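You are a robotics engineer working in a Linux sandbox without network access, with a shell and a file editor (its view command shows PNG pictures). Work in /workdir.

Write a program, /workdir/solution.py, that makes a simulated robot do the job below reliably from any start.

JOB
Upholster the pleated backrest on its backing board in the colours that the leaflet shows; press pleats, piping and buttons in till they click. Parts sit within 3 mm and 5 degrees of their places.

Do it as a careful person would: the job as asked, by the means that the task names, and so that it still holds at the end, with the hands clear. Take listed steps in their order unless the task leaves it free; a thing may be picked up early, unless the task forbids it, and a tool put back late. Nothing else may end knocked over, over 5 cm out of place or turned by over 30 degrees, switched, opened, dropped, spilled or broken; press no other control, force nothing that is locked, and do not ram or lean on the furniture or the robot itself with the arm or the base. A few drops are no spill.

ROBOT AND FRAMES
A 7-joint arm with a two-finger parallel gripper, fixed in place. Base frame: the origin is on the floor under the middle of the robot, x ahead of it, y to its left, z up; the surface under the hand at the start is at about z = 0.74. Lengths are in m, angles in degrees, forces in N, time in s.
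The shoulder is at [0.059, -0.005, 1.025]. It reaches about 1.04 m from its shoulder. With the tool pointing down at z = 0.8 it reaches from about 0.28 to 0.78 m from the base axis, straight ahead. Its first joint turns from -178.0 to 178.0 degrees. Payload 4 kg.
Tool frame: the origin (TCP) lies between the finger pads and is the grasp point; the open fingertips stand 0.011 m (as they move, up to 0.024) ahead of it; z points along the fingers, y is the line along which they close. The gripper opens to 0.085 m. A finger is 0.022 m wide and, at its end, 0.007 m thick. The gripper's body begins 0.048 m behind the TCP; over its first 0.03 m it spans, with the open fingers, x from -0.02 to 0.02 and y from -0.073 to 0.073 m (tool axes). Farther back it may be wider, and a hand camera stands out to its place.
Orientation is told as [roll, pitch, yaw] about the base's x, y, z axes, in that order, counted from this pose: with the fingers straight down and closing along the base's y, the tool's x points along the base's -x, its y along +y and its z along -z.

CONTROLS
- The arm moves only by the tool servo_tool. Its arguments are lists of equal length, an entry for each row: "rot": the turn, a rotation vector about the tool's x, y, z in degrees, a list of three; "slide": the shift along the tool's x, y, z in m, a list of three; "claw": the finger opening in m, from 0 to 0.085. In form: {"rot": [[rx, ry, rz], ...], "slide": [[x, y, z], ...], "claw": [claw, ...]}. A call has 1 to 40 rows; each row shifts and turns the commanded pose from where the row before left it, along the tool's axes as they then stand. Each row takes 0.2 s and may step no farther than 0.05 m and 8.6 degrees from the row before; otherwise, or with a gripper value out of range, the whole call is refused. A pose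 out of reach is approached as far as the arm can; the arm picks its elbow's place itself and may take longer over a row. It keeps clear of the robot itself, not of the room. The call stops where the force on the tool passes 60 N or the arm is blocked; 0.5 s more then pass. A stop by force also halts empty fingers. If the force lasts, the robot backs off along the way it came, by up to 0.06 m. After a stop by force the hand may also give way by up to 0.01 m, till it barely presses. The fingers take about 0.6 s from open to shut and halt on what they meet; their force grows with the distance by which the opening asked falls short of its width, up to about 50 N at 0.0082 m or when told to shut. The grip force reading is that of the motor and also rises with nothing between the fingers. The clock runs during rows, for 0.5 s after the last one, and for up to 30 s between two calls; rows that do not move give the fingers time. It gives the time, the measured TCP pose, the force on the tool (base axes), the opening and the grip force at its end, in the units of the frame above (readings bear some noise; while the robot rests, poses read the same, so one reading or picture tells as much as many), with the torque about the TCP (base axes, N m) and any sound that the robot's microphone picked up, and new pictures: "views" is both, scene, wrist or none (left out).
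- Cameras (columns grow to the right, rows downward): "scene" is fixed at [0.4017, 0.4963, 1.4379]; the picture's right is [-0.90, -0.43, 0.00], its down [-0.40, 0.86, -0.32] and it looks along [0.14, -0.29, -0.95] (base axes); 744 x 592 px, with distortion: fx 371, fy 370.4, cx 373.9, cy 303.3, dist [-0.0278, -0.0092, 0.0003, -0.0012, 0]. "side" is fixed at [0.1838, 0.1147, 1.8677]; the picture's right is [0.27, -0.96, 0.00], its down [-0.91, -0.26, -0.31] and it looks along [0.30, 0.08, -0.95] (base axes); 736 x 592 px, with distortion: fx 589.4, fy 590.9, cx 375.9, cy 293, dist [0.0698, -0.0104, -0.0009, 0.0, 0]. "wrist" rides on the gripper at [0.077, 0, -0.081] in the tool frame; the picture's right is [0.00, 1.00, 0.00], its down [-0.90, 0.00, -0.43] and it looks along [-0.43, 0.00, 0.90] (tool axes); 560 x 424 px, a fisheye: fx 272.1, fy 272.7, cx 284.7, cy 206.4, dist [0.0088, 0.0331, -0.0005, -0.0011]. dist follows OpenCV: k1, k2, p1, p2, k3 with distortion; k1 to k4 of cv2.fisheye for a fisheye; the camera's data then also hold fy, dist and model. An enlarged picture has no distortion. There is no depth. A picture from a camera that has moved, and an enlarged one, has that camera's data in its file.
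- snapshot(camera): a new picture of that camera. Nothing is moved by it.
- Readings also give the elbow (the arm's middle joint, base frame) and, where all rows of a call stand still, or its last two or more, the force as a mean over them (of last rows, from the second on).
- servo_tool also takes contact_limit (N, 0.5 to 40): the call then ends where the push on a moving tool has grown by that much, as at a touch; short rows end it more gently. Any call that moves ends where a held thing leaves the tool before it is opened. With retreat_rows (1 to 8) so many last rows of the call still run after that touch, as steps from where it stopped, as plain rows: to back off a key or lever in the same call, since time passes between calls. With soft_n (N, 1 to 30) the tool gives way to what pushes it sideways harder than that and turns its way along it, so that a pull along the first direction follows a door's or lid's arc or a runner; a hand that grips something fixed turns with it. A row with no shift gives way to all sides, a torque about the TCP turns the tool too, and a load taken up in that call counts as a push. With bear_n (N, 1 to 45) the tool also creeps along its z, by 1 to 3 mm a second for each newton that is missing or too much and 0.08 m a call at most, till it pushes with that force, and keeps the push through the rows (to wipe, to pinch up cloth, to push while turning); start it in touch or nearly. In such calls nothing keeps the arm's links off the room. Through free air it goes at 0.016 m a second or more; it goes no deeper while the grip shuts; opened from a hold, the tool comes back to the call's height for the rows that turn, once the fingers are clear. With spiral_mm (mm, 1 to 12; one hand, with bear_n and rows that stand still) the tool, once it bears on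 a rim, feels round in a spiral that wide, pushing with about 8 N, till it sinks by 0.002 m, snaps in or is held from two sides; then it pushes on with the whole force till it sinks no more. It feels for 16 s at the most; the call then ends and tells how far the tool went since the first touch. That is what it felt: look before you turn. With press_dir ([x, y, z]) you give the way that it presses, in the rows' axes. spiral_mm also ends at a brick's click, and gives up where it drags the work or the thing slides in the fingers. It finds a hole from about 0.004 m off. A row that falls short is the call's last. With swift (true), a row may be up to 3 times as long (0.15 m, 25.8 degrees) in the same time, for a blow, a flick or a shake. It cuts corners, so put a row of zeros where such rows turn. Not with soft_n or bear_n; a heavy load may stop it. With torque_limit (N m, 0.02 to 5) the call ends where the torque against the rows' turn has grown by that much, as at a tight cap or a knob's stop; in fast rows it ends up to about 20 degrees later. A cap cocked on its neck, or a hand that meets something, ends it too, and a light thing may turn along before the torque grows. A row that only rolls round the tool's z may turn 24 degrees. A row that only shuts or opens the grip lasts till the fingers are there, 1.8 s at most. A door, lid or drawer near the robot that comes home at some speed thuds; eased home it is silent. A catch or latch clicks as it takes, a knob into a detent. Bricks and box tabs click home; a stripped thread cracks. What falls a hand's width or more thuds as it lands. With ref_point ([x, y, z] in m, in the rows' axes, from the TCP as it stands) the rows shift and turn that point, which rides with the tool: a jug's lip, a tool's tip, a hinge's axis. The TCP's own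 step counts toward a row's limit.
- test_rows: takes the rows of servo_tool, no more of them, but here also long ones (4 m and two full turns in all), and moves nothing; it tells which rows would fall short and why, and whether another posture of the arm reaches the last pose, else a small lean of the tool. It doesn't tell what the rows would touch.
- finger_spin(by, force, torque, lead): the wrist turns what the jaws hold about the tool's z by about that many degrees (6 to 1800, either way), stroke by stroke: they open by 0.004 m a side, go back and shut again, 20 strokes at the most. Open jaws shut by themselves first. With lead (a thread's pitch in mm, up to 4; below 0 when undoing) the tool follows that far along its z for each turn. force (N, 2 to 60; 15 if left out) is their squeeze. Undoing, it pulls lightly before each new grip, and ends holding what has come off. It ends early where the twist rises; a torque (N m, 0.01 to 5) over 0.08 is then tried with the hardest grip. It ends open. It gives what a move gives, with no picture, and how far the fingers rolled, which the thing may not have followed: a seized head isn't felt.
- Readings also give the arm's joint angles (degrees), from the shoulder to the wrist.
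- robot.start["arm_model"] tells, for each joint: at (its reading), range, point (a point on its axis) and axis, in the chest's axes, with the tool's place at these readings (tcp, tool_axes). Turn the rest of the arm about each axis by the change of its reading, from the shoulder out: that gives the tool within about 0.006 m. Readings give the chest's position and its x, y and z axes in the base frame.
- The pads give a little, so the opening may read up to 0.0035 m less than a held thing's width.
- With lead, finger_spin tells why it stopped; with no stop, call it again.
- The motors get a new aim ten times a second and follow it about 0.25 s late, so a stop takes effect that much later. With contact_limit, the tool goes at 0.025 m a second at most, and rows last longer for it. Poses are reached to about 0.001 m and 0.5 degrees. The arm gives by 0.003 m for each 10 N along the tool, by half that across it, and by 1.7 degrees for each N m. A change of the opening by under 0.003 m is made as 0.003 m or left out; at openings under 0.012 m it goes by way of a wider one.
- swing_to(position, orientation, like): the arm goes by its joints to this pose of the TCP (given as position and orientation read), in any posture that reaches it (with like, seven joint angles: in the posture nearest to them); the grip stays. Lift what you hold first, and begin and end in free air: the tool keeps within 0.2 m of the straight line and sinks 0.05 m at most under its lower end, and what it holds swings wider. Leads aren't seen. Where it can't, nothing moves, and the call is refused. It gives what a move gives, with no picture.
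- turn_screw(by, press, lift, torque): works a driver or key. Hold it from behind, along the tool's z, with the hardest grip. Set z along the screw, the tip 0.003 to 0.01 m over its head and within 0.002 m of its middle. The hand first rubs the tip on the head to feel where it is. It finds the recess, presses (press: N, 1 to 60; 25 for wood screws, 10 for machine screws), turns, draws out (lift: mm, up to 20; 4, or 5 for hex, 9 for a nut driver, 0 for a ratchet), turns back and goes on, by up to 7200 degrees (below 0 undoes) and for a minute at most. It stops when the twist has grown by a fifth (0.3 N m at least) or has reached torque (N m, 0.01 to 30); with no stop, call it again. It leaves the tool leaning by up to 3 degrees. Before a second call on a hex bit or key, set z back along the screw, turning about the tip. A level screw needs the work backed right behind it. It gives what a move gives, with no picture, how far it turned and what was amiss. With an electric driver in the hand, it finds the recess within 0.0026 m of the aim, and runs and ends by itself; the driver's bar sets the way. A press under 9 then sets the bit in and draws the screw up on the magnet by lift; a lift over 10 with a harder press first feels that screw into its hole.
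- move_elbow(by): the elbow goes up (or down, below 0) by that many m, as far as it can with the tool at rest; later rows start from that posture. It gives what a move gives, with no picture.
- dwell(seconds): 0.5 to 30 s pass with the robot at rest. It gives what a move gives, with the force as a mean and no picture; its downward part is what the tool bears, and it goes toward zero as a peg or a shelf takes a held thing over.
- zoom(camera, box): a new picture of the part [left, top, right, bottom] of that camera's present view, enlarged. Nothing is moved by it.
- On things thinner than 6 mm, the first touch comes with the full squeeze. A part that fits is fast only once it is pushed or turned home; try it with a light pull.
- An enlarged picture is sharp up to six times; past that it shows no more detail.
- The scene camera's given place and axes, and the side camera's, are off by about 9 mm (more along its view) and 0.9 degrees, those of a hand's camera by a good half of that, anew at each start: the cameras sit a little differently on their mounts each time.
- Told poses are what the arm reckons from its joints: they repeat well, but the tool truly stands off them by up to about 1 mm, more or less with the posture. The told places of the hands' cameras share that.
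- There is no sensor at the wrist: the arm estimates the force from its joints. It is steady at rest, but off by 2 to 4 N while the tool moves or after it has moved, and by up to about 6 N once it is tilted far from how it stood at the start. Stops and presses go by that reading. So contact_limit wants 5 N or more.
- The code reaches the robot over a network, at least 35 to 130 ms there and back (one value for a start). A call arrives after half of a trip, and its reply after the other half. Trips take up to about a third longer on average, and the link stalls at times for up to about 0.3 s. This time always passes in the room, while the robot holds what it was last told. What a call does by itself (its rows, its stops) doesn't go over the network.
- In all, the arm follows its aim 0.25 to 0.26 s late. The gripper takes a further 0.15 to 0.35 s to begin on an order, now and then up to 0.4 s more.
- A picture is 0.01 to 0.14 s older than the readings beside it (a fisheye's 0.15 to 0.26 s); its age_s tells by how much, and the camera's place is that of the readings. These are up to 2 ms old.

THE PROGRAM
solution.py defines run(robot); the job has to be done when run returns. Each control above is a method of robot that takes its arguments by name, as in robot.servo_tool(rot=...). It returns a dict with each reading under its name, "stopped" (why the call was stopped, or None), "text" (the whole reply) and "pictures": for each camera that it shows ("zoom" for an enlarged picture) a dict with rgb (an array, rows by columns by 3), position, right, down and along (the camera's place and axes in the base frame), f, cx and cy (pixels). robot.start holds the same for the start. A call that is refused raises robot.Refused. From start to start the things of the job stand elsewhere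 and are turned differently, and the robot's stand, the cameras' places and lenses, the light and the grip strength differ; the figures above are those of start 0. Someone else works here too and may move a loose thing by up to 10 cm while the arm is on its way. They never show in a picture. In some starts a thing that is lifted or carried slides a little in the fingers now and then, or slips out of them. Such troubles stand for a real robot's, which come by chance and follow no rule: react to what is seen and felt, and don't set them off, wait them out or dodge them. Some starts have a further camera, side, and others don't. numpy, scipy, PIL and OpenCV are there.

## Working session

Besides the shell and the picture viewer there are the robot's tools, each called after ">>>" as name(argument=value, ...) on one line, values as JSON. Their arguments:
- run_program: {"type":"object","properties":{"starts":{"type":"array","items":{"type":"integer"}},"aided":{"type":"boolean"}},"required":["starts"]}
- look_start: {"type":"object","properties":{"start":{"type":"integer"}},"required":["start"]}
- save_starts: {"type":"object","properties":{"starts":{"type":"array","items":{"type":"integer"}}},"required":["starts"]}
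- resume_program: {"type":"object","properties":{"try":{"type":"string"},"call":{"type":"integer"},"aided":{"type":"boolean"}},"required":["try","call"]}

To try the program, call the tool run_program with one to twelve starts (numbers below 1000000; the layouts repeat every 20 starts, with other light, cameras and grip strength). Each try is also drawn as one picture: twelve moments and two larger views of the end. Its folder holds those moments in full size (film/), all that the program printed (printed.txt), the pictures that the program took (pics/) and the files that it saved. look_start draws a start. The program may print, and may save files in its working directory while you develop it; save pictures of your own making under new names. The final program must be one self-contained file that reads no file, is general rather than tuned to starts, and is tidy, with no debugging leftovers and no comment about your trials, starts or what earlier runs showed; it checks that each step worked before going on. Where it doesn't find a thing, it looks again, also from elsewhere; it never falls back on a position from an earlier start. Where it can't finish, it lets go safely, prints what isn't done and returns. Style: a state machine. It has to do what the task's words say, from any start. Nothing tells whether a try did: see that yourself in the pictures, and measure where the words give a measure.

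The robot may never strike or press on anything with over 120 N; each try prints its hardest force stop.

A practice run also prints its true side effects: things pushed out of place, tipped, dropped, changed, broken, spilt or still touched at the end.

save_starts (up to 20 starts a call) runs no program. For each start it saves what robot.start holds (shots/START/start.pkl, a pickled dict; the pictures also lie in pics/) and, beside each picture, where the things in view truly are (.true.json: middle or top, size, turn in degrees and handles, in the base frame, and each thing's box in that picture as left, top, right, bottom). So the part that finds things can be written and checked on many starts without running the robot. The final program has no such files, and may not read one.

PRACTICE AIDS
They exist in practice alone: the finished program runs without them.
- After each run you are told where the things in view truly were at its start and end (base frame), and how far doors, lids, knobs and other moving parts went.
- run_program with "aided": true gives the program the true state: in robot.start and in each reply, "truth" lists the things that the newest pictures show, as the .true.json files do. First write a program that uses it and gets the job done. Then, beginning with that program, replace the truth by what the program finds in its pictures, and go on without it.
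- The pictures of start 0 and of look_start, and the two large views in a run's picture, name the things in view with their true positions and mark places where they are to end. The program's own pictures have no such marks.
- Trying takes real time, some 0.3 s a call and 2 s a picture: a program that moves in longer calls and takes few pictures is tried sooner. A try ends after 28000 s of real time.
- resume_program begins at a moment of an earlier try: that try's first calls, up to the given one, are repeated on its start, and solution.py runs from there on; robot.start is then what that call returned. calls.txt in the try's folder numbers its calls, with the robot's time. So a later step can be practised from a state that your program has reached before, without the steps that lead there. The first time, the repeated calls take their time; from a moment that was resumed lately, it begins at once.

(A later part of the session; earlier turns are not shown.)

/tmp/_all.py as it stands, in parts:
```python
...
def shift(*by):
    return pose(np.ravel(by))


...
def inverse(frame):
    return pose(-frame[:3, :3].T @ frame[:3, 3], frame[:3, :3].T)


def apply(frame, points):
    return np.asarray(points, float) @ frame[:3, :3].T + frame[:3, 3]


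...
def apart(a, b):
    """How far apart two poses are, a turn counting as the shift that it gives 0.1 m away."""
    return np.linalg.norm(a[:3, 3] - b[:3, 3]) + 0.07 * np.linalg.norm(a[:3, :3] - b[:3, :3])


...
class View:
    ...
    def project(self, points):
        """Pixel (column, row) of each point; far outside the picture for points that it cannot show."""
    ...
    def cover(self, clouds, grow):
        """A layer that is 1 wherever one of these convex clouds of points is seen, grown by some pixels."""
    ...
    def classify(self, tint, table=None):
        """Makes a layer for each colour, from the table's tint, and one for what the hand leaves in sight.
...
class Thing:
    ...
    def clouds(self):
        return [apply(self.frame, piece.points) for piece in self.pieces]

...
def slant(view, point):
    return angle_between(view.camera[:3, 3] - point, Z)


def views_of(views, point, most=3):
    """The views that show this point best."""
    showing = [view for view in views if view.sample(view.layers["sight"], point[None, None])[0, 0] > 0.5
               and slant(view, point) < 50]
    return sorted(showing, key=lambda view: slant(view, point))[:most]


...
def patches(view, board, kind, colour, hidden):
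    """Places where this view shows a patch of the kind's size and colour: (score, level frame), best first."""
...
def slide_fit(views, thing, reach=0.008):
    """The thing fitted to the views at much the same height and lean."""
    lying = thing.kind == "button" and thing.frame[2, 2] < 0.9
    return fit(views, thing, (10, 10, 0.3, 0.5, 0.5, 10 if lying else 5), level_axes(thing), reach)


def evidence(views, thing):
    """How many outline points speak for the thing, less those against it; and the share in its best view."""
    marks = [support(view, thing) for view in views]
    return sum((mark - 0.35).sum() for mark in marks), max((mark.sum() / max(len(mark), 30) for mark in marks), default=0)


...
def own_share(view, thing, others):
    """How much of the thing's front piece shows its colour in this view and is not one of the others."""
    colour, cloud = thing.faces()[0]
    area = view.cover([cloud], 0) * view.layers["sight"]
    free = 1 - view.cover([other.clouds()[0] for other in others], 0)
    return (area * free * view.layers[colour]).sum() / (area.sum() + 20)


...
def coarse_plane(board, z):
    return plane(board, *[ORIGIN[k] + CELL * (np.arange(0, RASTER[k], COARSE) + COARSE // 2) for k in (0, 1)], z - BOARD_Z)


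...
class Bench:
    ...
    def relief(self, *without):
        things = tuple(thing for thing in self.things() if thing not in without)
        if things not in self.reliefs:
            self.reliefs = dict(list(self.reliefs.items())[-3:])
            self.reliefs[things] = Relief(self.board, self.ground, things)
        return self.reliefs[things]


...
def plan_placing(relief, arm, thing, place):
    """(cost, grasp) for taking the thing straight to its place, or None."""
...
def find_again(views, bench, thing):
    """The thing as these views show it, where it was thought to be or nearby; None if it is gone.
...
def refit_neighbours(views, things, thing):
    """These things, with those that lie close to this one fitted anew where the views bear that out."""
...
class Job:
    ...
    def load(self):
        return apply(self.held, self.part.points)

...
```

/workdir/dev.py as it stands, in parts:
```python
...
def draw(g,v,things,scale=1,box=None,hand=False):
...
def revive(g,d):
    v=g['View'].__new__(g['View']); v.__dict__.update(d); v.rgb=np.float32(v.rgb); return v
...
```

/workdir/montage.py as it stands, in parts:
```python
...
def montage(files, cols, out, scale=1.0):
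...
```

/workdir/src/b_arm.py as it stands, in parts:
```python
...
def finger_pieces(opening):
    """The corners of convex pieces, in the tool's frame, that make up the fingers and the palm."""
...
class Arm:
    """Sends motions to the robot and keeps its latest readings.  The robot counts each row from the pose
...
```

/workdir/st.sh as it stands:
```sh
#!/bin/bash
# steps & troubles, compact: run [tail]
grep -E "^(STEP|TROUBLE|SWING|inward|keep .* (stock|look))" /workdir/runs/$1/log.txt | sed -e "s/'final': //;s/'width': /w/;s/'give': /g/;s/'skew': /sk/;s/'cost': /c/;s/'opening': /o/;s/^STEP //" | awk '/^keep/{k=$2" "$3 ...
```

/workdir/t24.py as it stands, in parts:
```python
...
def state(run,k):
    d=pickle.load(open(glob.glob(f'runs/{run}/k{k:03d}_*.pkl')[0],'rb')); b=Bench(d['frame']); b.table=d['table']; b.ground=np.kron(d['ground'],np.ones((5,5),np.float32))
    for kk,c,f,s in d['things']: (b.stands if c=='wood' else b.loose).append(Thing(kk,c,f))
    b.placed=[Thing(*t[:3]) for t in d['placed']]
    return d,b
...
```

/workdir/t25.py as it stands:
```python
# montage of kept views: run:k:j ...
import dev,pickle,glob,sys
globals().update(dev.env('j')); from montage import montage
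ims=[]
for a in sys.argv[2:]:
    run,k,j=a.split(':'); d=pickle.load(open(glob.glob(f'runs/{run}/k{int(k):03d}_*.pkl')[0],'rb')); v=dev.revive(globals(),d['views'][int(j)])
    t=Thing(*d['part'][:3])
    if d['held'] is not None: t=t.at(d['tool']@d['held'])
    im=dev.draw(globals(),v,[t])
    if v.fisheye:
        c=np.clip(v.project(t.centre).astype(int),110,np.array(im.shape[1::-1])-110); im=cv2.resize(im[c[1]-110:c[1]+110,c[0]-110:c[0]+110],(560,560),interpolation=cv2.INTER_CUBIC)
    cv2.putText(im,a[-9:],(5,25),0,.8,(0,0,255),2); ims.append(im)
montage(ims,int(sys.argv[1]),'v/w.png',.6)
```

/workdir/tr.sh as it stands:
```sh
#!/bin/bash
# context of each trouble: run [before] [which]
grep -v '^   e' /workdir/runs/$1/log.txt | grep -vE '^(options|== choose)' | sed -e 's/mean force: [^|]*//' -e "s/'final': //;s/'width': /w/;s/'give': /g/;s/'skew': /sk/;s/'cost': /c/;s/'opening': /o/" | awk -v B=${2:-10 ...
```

```bash
cd /workdir; ./st.sh 036_start133 70 | sed -n 7,34p | cut -c1-150; ./tr.sh 036_start133 8 2 | cut -c1-190; ./tr.sh 036_start133 9 5 | cut -c1-190
```

```text
13 place pleat [0.329, -0.131, 0.758] {w0.046, g0.009, True, sk0, c0.45, o0.06} [-0.218, -0.139, -0.966] @19 look 201.1
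12 place strip [0.112, -0.686, 0.76] {w0.013, g0.002, True, sk0, c0.2501, o0.027} [0.099, 0.098, -0.99] @23 look 233.3
TROUBLE the strip slipped out of the fingers
24 stock 265.6
12 place strip [-0.009, -0.563, 0.759] {w0.013, g0.002, True, sk0, c0.0, o0.027} [0.099, 0.098, -0.99] @25 look 299.1
11 place strip [0.081, -0.717, 0.761] {w0.013, g0.002, True, sk0, c0.2513, o0.027} [0.278, -0.089, -0.957] @29 look 336.1
10 place strip [0.103, -0.697, 0.753] {w0.0329, g0.0035, True, sk0, c0.315, o0.0469} [0.276, -0.093, -0.957] @33 look 385.8
TROUBLE the fingers met something on their way to a strip
34 stock 423.5
10 push strip [0.089, -0.71, 0.751] {} [0.0, 0.0, -1.0] @35 look 459.7
10 place strip [0.099, -0.704, 0.753] {w0.0325, g0.0035, True, sk0, c1.8376, o0.0465} [0.522, -0.185, -0.832] @36 look 485.9
TROUBLE the fingers met something on their way to a strip
37 stock 524.6
10 place strip [0.099, -0.703, 0.754] {w0.0323, g0.0035, True, sk0, c2.0638, o0.0463} [0.522, -0.185, -0.832] @38 look 554.0
TROUBLE the fingers met something on their way to a strip
39 stock 590.9
10 place strip [0.099, -0.704, 0.754] {w0.033, g0.0035, True, sk0, c2.5001, o0.036} [0.099, 0.098, -0.99] @40 look 621.5
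TROUBLE the strip met something on its way in
43 stock 716.3
10 place strip [0.111, -0.699, 0.754] {w0.0329, g0.0035, True, sk0, c0.5526, o0.0469} [0.273, -0.103, -0.957] @44 look 746.3
TROUBLE the fingers met something on their way to a strip
45 stock 778.6
10 place strip [0.111, -0.7, 0.753] {w0.033, g0.0035, True, sk0, c0.9146, o0.041} [0.172, -0.193, -0.966] @46 look 806.4
9 park strip [0.035, -0.802, 0.746] {w0.0328, g0.0035, False, sk-30, c4.1683, o0.0618} [0.367, -0.34, -0.866] @50 look 897.4
9 place strip [0.536, -0.147, 0.746] {w0.0328, g0.0035, True, sk0, c0.3121, o0.0468} [0.0, 0.0, -1.0] @52 look 931.9
8 place bolster [0.137, -0.491, 0.76] {w0.05, g0.005, True, sk0, c0.31, o0.064} [0.0, 0.0, -1.0] @56 look 1010.2
7 place bolster [0.112, -0.557, 0.76] {w0.05, g0.005, True, sk0, c0.0, o0.064} [0.0, 0.0, -1.0] @60 look 1047.2
6 place button [0.48, -0.211, 0.751] {w0.022, g0.0055, True, sk0, c0.1344, o0.036} [-0.307, 0.395, -0.866] @64 look 1087.4
--- 2
   > t385.8 [0.1275, -0.7373, 0.8271] [8.5, -14.6, -48.3] F[0.7, -1.7, 2.0] gap 0.0851 q[-91, 71, 2, 26, -18, 79, -133] 
keep 33 look 385.8
refit strip [0.49, -0.053, 0.104] up [-0.007, 0.998, -0.066] z 0.7532 [[13.0476, 0.5173], [31.5126, 0.8666]]
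STEP 10 place strip [0.103, -0.697, 0.753] {w0.0329, g0.0035, True, sk0, c0.315, o0.0469} [0.276, -0.093, -0.957]
== grip
   > t388.5 [0.1449, -0.7432, 0.8184] [8.5, -14.5, -48.2] F[-0.8, -0.6, 1.9] gap 0.0474 q[-90, 74, 2, 22, -18, 80, -134] 
   > t391.4 [0.144, -0.7437, 0.777] [8.1, -14.7, -48.2] F[-0.1, 0.5, 2.8] gap 0.0474 q[-90, 75, 2, 26, -18, 74, -133] stopped in row 10: touch'
   > t392.4 [0.1427, -0.7455, 0.7758] [7.8, -15.0, -48.4] F[-1.5, -0.5, 7.3] gap 0.0481 q[-90, 75, 2, 27, -18, 73, -132] 
TROUBLE the fingers met something on their way to a strip
--- 5
   > t655.0 [0.2518, -0.3155, 0.827] [-54.9, 0.1, -43.9] F[-0.7, -0.2, -0.6] gap 0.0329 q[-30, 49, -14, 117, 63, 71, 100] stops so far: 1
keep 42 hand 655.0
in hand strip [[[-3.4, -0.5, -0.4], [-0.2, 1.0, -1.1], [10.6, 0.6]], [[-5.3, -0.3, 8.2], [-0.8, 6.8, -1.1], [15.2, 0.8]]]
== insert
   > t657.2 [0.2495, -0.3248, 0.8273] [-55.0, -1.3, -43.9] F[0.2, -0.5, -2.5] gap 0.0329 q[-31, 49, -13, 118, 65, 70, 99] | stops so far: 1
   > t658.9 [0.2499, -0.3249, 0.8151] [-55.1, -1.6, -43.8] F[0.9, 0.2, -0.8] gap 0.0329 q[-30, 50, -13, 118, 66, 69, 97] stops so far: 1 | stopped in row 4: touch's line, as far along as the
   > t660.0 [0.2501, -0.3245, 0.815] [-55.4, -1.6, -43.8] F[0.8, -0.2, -0.5] gap 0.0329 q[-30, 51, -12, 118, 66, 69, 97] stops so far: 1 | stopped in row 1: touch's line, as far along as the
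   > t661.1 [0.2506, -0.3237, 0.8142] [-55.4, -1.8, -43.7] F[0.9, 0.3, 0.1] gap 0.0329 q[-30, 51, -12, 118, 66, 69, 96] stops so far: 1 | stopped in row 2: touch's line, as far along as the 
   > t662.2 [0.2502, -0.3238, 0.8142] [-55.2, -1.5, -43.7] F[0.7, -0.3, -2.1] gap 0.0329 q[-30, 51, -12, 118, 66, 69, 97] stops so far: 1 | stopped in row 3: touch's line, as far along as th
TROUBLE the strip met something on its way in
```

```bash
cd /workdir; export OMP_NUM_THREADS=1; grep -v '^   e' runs/036_start133/log.txt | awk '/keep 40 look/{f=1} f{print} /keep 42 hand/{exit}' | cut -c1-250; python3 t25.py 3 036_start133:33:1 036_start133:36:1 036_start133:40:1 036_start133:41:0 036_start133:42:0 036_start133:46:1
```

```text
keep 40 look 621.5
refit strip [0.125, -0.766, 0.052] up [-0.017, 0.99, -0.142] z 0.7541 [[29.2225, 0.7246], [48.1338, 0.9751]]
== choose
options [[2.5, 'place', 'strip', [0.099, -0.704]]]
STEP 10 place strip [0.099, -0.704, 0.754] {'width': 0.033, 'give': 0.0035, 'final': True, 'skew': 0, 'cost': 2.5001, 'opening': 0.036} [0.099, 0.098, -0.99]
== grip
   > t624.1 [0.0578, -0.6664, 0.8267] [8.0, -0.1, -44.9] F[0.2, -1.5, 1.2] gap 0.0363 q[-88, 67, 19, 34, -22, 87, -126] mean force: [0.23, -1.47, 0.84]
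   > t627.0 [0.0576, -0.6673, 0.7736] [7.9, -0.1, -45.0] F[0.0, -3.0, 1.2] gap 0.0363 q[-88, 70, 18, 37, -23, 81, -125] 
   > t632.5 [0.0569, -0.6675, 0.7732] [7.6, -0.1, -44.9] F[-0.9, -4.9, 0.5] gap 0.0352 q[-88, 70, 19, 37, -23, 81, -125] mean force: [-0.75, -4.79, 0.44]
   > t634.8 [0.0567, -0.668, 0.7736] [8.8, 0.3, -44.9] F[-0.3, -3.1, -2.1] gap 0.0352 q[-88, 72, 19, 34, -23, 84, -125] stops so far: 1 | stopped in row 6: the arm was blocked (hand on something outside); the commanded pose is now the measured one
keep 41 hand 634.8
in hand strip [[[0.737, 0.73, 0.022], [1.7, -0.2, 0.5], [15.7, 0.8]], [[-2.9, 0.9, 0.9], [2.4, -6.0, 0.6], [19.2, 1.0]]]
== carry
   > t644.9 [0.2014, -0.4537, 0.8384] [26.3, -27.7, 128.1] F[0.8, -1.3, -4.0] gap 0.0329 q[-56, 52, -2, 77, 29, 79, -4] stops so far: 1
   > t653.5 [0.2514, -0.3155, 0.8272] [-54.9, 0.2, -43.9] F[-0.3, -1.5, -1.8] gap 0.0329 q[-41, 53, -30, 117, 69, 82, 95] mean force: [-0.01, -1.57, -1.74] | stops so far: 1
   > t655.0 [0.2518, -0.3155, 0.827] [-54.9, 0.1, -43.9] F[-0.7, -0.2, -0.6] gap 0.0329 q[-30, 49, -14, 117, 63, 71, 100] stops so far: 1
keep 42 hand 655.0
```

View /workdir/v/w.png

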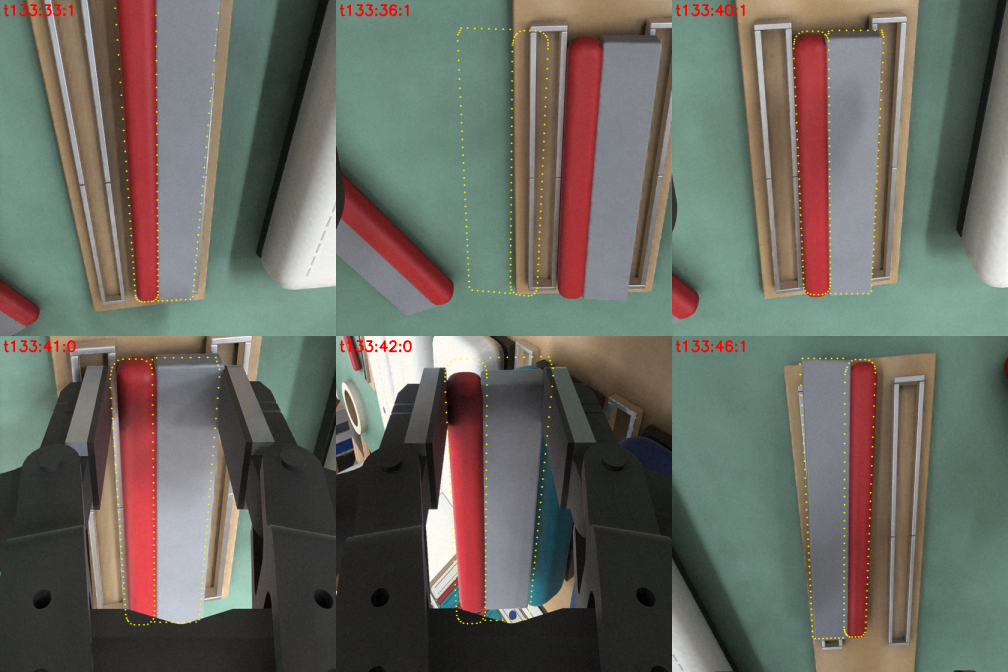

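```bash
cd /workdir; export OMP_NUM_THREADS=1; cat > t44.py <<'E'
import sys,time,re
from t24 import *
np.set_printoptions(precision=3,suppress=True)
run='036_start133'
st=pickle.load(open(glob.glob(f'runs/{run}/k001_survey.pkl')[0],'rb'))['start']
class R: start=st
ims=[]
for k in (33,36,40):
    arm=Arm(R); d,b=state(run,k); V=[dev.revive(globals(),v) for v in d['views']]; pts=coarse_plane(b.frame,.74)[b.table]
    for v in V: v.classify(d['tint'],pts)
    p=Thing(*d['part'][:3]); b.loose=[t for t in b.loose if apart(t.frame,p.frame)>1e-6]
    part,sure=find_again(V,b,p); old=b.stands[1]; b.stands=refit_neighbours(V,b.stands,part); b.loose.append(part); rack=b.stands[1]
    print(k,'rack',(inverse(b.frame)@old.frame)[:3,3]*1000,(inverse(b.frame)@rack.frame)[:3,3]*1000,(inverse(b.frame)@rack.frame)[1,0])
    pl=plan_placing(b.relief(part),arm,part,Thing(*d['todo'][0][:3])); g=pl[1]; print(g.tool[:3,3],g.opening)
    im=dev.draw(globals(),V[1],[part])
    for c in rack.clouds()[1:]:
        top=c[c[:,2]>c[:,2].mean()]; cv2.polylines(im,[cv2.convexHull(V[1].project(top).astype(np.int32))],True,(255,0,255),1)
    for c in finger_pieces(g.opening)[:2]: cv2.polylines(im,[cv2.convexHull(V[1].project(apply(g.tool,c[:4])).astype(np.int32))],True,(0,255,0),1)
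    print(apply(g.tool,finger_pieces(g.opening)[0][:4])[:,2],apply(g.tool,finger_pieces(g.opening)[1][:4])[:,2])
    ims.append(im)
montage(ims,3,'v/w.png',.9)
E
python3 t44.py
```

```text
Traceback (most recent call last):
  File "/workdir/t44.py", line 12, in <module>
    part,sure=find_again(V,b,p); old=b.stands[1]; b.stands=refit_neighbours(V,b.stands,part); b.loose.append(part); rack=b.stands[1]
                                     ~~~~~~~~^^^
IndexError: list index out of range
```

View /workdir/v/w.png

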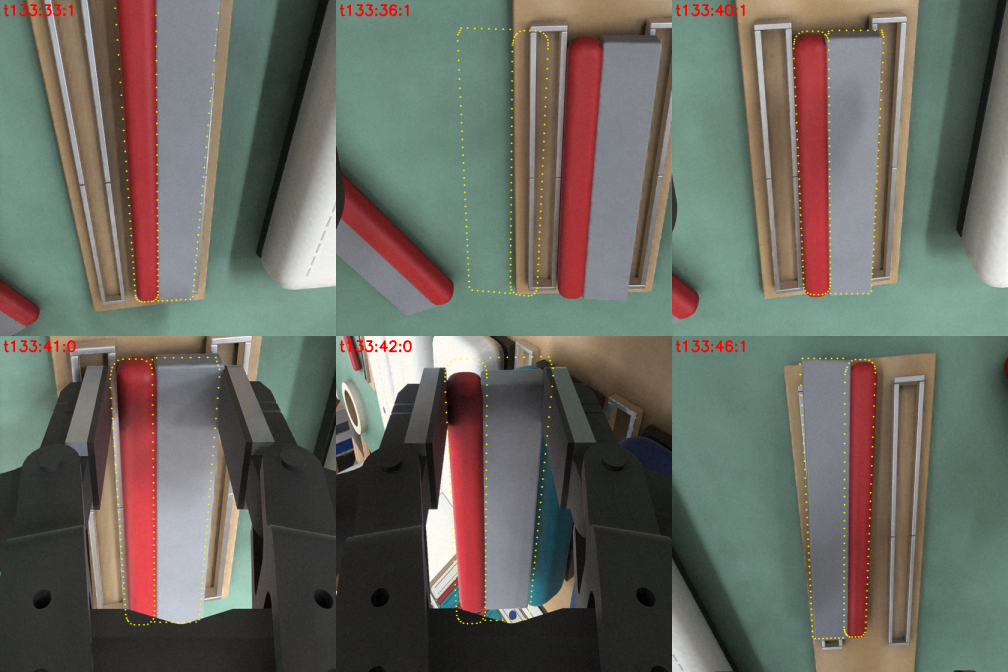

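```bash
cd /workdir; export OMP_NUM_THREADS=1; grep "^stock" runs/036_start133/log.txt | cut -c1-110; echo; for f in runs/02[1-9]_*/log.txt runs/03[0136]*/log.txt; do n=$(grep -c "^stock" $f); m=$(grep "^stock" $f | grep -c "'rw'"); h=$(grep "^stock" $f | grep -c "'hw'"); [ $n != $m -o $n != $h ] && echo $f $n $m $h; done; cat > t45.py <<'E'
import sys
from t24 import *
run,k=sys.argv[1],int(sys.argv[2])
d,b=state(run,k); 
V=[dev.revive(globals(),v) for v in d['views']]; pts=coarse_plane(b.frame,.74)[b.table]
for v in V: v.classify(d['tint'],pts)
rack=Thing('rack','wood',b.frame@shift(-.015,-.408,-.009)); b.stands=b.stands[:1]; b.loose=[]
for v in V:
    print([ (round(float(s),2),(apply(inverse(b.frame),p[:3,3])*1000).round().tolist(),round(slant(v,p[:3,3]))) for s,p in patches(v,b.frame,'rack','wood',v.cover([t.clouds()[0] for t in (b.board,b.leaflet,b.stands[0])],1))])
S=views_of(V,rack.centre); f=slide_fit(S,rack); print([evidence([v],f) for v in S],[own_share(v,f,[]) for v in S],(inverse(b.frame)@f.frame)[:3,3])
montage([dev.draw(globals(),v,[f]) for v in S],3,'v/w.png',.9)
E
python3 t45.py 036_start133 24
```

```text
stock [['hw', [76, 412, 13], 0.99], ['rw', [-15, -408, -9], 0.65], ['bw', [-48, -232, 8], 1.0], ['bw', [-22, -
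stock [['hw', [76, 412, 13], 0.99], ['bw', [-48, -232, 8], 1.0], ['bw', [-23, -316, 8], 1.0], ['sr', [98, -523
stock [['hw', [75, 412, 13], 1.0], ['bw', [-48, -232, 8], 1.0], ['bw', [-23, -315, 8], 1.0], ['sr', [97, -523,
stock [['hw', [76, 412, 13], 0.98], ['bw', [-48, -232, 8], 1.0], ['bw', [-22, -315, 8], 1.0], ['sr', [98, -522
stock [['hw', [75, 412, 13], 0.97], ['bw', [-48, -233, 8], 1.0], ['bw', [-22, -315, 8], 1.0], ['sr', [98, -522
stock [['hw', [76, 412, 13], 1.0], ['bw', [-20, -294, 8], 1.0], ['bw', [-49, -229, 8], 1.0], ['sr', [97, -523,
stock [['hw', [76, 412, 13], 0.95], ['bw', [-19, -293, 8], 1.0], ['bw', [-48, -229, 8], 1.0], ['sr', [98, -522
stock [['hw', [76, 412, 13], 0.96], ['rw', [-15, -408, -9], 1.0], ['bb', [-69, 358, -1], 1.0], ['bb', [-181, 4

runs/033_start102/log.txt 1 0 1
runs/036_start133/log.txt 8 2 8
[]
[(0.51, [-34.0, -134.0, -6.0], 46), (0.49, [54.0, -134.0, -6.0], 44), (0.49, [110.0, -138.0, -6.0], 43)]
[]
[]
[]
[]
[]
[]
[]
[(np.float64(19.025596770218435), np.float64(0.7635999297873574)), (np.float64(16.21648714882987), np.float64(0.8555495716276622)), (np.float64(13.608620214462283), np.float64(0.7178005463368183))] [np.float32(0.42486712), np.float32(0.35498968), np.float32(0.3361541)] [-0.01440487 -0.40830434 -0.00901261]
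```

View /workdir/v/w.png

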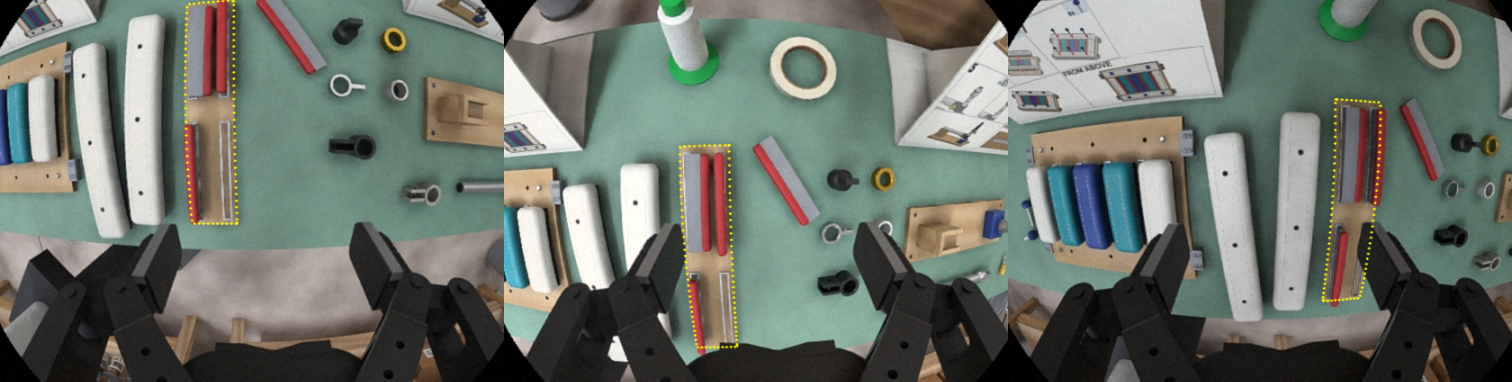

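```bash
cd /workdir && wc -l src/*.py && cat src/f_find.py
```

```text
   106 src/a_geometry.py
   252 src/b_arm.py
   124 src/c_view.py
   103 src/d_board.py
   184 src/e_things.py
   163 src/f_find.py
   162 src/g_relief.py
   148 src/h_pilot.py
   413 src/i_plan.py
   124 src/j_look.py
   414 src/k_job.py
  2193 total
# ---------------------------------------------------------------------------------------------
# Finding things in pictures taken from above
# ---------------------------------------------------------------------------------------------

KIT = [("holder", "wood", 1), ("rack", "wood", 1), ("bolster", "white", 2), ("pleat", "white", 2), ("pleat", "teal", 2),
       ("pleat", "blue", 1), ("strip", "red", 4), ("button", "blue", 6)]
SEEN_AS = {"holder": (0.124, 0.068, 0.048), "rack": (0.324, 0.068, 0.006), "bolster": (0.3, 0.05, 0.028),
           "pleat": (0.14, 0.046, 0.026), "strip": (0.134, 0.013, 0.015), "button": (0.018, 0.016, 0.013)}
BENCH_X, BENCH_Y = (-0.32, 0.36), (-0.75, 0.7)
PLEAT_TOP, BOLSTER_TOP = 0.788, 0.792


def slant(view, point):
    return angle_between(view.camera[:3, 3] - point, Z)


def views_of(views, point, most=3):
    """The views that show this point best."""
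    showing = [view for view in views if view.sample(view.layers["sight"], point[None, None])[0, 0] > 0.5
               and slant(view, point) < 50]
    return sorted(showing, key=lambda view: slant(view, point))[:most]


def on_level(view, point, z):
    """Where the line of sight through point meets the height z."""
    eye = view.camera[:3, 3]
    return eye + (point - eye) * (z - eye[2]) / (point[2] - eye[2])


def patches(view, board, kind, colour, hidden):
    """Places where this view shows a patch of the kind's size and colour: (score, level frame), best first."""
    length, width, height = SEEN_AS[kind]
    cell = 0.002 if width < 0.02 else 0.004
    under = apply(inverse(board), view.camera[:3, 3])
    xs = np.arange(max(BENCH_X[0], under[0] - 0.32), min(BENCH_X[1], under[0] + 0.32), cell)
    ys = np.arange(max(BENCH_Y[0], under[1] - 0.32), min(BENCH_Y[1], under[1] + 0.32), cell)
    points = plane(board, xs, ys, TABLE_Z + height - BOARD_Z)
    sight = view.sample(view.layers["sight"] * (1 - hidden), points)
    fill = view.sample(view.layers[colour], points) * sight
    half = int((length / 2 + 0.02) / cell)
    around = grid(*[np.arange(-half, half + 1) * cell] * 2)
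    step = 90 if kind == "button" else 4 if width / length < 0.25 else 7.5
    scores = []
    for yaw in np.arange(0, 180, step):
        beyond = (np.abs(around @ turn(Z, yaw)[:2, :2]) - [length / 2, width / 2])
        core, near = np.float32(beyond.max(-1) < -0.001), beyond.max(-1) < 0.014
        ends, sides = np.float32(near & (beyond[..., 0] > 0.006)), np.float32(near & (beyond[..., 1] > 0.006))
        kernel = core / core.sum() - 0.6 * sides / sides.sum() - 0.3 * ends / ends.sum()
        scores.append(cv2.filter2D(fill, -1, kernel) + 0.3 * cv2.filter2D(1 - sight, -1, core / core.sum()))
    score, yaws = np.max(scores, 0), np.argmax(scores, 0) * step
    peaks = np.argwhere((score > 0.45) & (score == ndimage.maximum_filter(score, int(max(0.9 * width, 0.014) / cell))))
    found = [(score[i, j], shift(points[i, j]) @ pose(axes=board[:3, :3]) @ turn(Z, yaws[i, j])) for i, j in peaks]
    return sorted(found, key=lambda patch: -patch[0])[:12]


def shank_headings(views, head):
    """The two likeliest headings of a white shank that lies from this head."""
    angles = np.radians(np.arange(0, 360, 4))
    along = np.column_stack([np.cos(angles), np.sin(angles), 0 * angles])
    spokes = head + along[:, None] * np.arange(0.013, 0.048, 0.002)[:, None]
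    aside = 0.006 * np.cross(Z, along)[:, None]
    ridge = sum(np.maximum(0, view.sample(view.layers["white"], spokes) - np.minimum(
        *[view.sample(view.layers["white"], spokes + side * aside) for side in (-1, 1)])).mean(1)
        + np.maximum(0, view.sample(view.layers["white"], spokes) - np.maximum(
            *[view.sample(view.layers["white"], spokes + side * aside) for side in (-1, 1)])).mean(1) for view in views)
    peaks = np.flatnonzero(ridge == ndimage.maximum_filter1d(ridge, 9, mode="wrap"))
    return np.degrees(angles[sorted(peaks, key=lambda k: -ridge[k])[:2]])


def attitudes(kind, views, centre):
    """The ways in which a thing of this kind may rest, as turns from its upright."""
    if kind == "button":
        return [turn(Z, yaw) @ turn(Y, -81) for yaw in shank_headings(views, centre)]
    return [turn(X, roll) for roll in {"strip": (0, 84, -84), "holder": (0,), "rack": (0,)}.get(kind, (0, 84, -84, 180))]


def levels_on(thing):
    return {round(cloud[:, 2].max(), 3) for cloud in thing.clouds()[:2 if thing.colour == "wood" else 1]}


def guesses(view, views, kind, colour, patch, bench):
    """The things that a patch may be, resting on the table or on what is known to lie there."""
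    height = SEEN_AS[kind][2]
    levels = {TABLE_Z} | {level for thing in bench.things() if thing.kind != "leaflet" for level in levels_on(thing)
                          if thing.spans(on_level(view, patch[:3, 3], level + height), 0.004)}
    for level in [TABLE_Z] if colour == "wood" else levels:
        centre = on_level(view, patch[:3, 3], level + height)
        if level == TABLE_Z and any(stand.kind == "rack" and stand.spans(centre, -0.003) for stand in bench.stands):
            continue
        for attitude in attitudes(kind, views, centre):
            thing = Thing(kind, colour, shift(centre) @ (np.eye(4) if kind == "button" else pose(axes=patch[:3, :3])) @ attitude)
            thing = thing.resting_on(level)
            seen = thing.clouds()[0].mean(0)
            yield thing.at(shift(on_level(view, centre, seen[2]) - seen) @ thing.frame)
        if kind == "button" and level > PLEAT_TOP:
            yield Thing(kind, colour, shift(on_level(view, centre, level + 0.005)))


def level_axes(thing):
    return frame_from(thing.centre, thing.frame[:3, 0] + 1e-3 * thing.frame[:3, 2], Z)[:3, :3]


def slide_fit(views, thing, reach=0.008):
    """The thing fitted to the views at much the same height and lean."""
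    lying = thing.kind == "button" and thing.frame[2, 2] < 0.9
    return fit(views, thing, (10, 10, 0.3, 0.5, 0.5, 10 if lying else 5), level_axes(thing), reach)


def evidence(views, thing):
    """How many outline points speak for the thing, less those against it; and the share in its best view."""
    marks = [support(view, thing) for view in views]
    return sum((mark - 0.35).sum() for mark in marks), max((mark.sum() / max(len(mark), 30) for mark in marks), default=0)


def best_fit(views, guesses):
    """The guess that fits best, allowed to lean or to lie higher where the views clearly say so."""
    thing = max((slide_fit(views, guess) for guess in guesses),
                key=lambda thing: evidence(views, thing)[0] - 500 * thing.centre[2])
    if len(views) > 1 and thing.colour != "wood":
        spread = (6, 6, 5, 15, 15, 15) if thing.kind == "button" else (10, 10, 5, 12, 4, 5)
        leaning = fit(views, thing, spread, level_axes(thing), 0.006)
        if evidence(views, leaning)[0] > 1.1 * evidence(views, thing)[0] + 3:
            return leaning
    return thing


def own_share(view, thing, others):
    """How much of the thing's front piece shows its colour in this view and is not one of the others."""
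    colour, cloud = thing.faces()[0]
    area = view.cover([cloud], 0) * view.layers["sight"]
    free = 1 - view.cover([other.clouds()[0] for other in others], 0)
    return (area * free * view.layers[colour]).sum() / (area.sum() + 20)


def find_things(views, bench, kind, colour):
    """The things of this kind and colour that the views show on the table besides the known ones, clearest
    first.  Pleats and bolsters may lie upturned, so their dark base plates are looked for too."""
    same = [thing for thing in bench.things() if thing.colour == colour or thing.kind == "leaflet" or thing.toppled()]
    candidates = []
    for view, shade in itertools.product(views, (colour, "dark") if kind in PADDED else (colour,)):
        hidden = view.cover([thing.clouds()[0] for thing in same], 1)
        candidates += [(score - slant(view, patch[:3, 3]) / 100, view, patch)
                       for score, patch in patches(view, bench.frame, kind, shade, hidden)
                       if bench.edge_room(patch[:3, 3]) > (0 if kind in PADDED else -0.03)]
    found = []
    for _, view, patch in sorted(candidates, key=lambda candidate: -candidate[0]):
        taken = view.cover([thing.clouds()[0] for thing in same + [thing for share, thing in found if share > 0.7]], 1)
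        showing = views_of(views, patch[:3, 3])
        if not showing or slant(view, patch[:3, 3]) > 45 or view.sample(taken, patch[None, None, :3, 3])[0, 0] > 0.5:
            continue
        thing = best_fit(showing, guesses(view, showing, kind, colour, patch, bench))
        share = evidence(showing, thing)[1]
        if share > 0.42:
            found.append((share, thing))
    things = []
    for share, thing in sorted(found, key=lambda pair: -pair[0]):
        shares = [own_share(view, thing, things + same) for view in views_of(views, thing.centre)]
        if max(shares, default=0) > 0.55:
            thing.share = share  # DEV
            things.append(thing)
    return things
```

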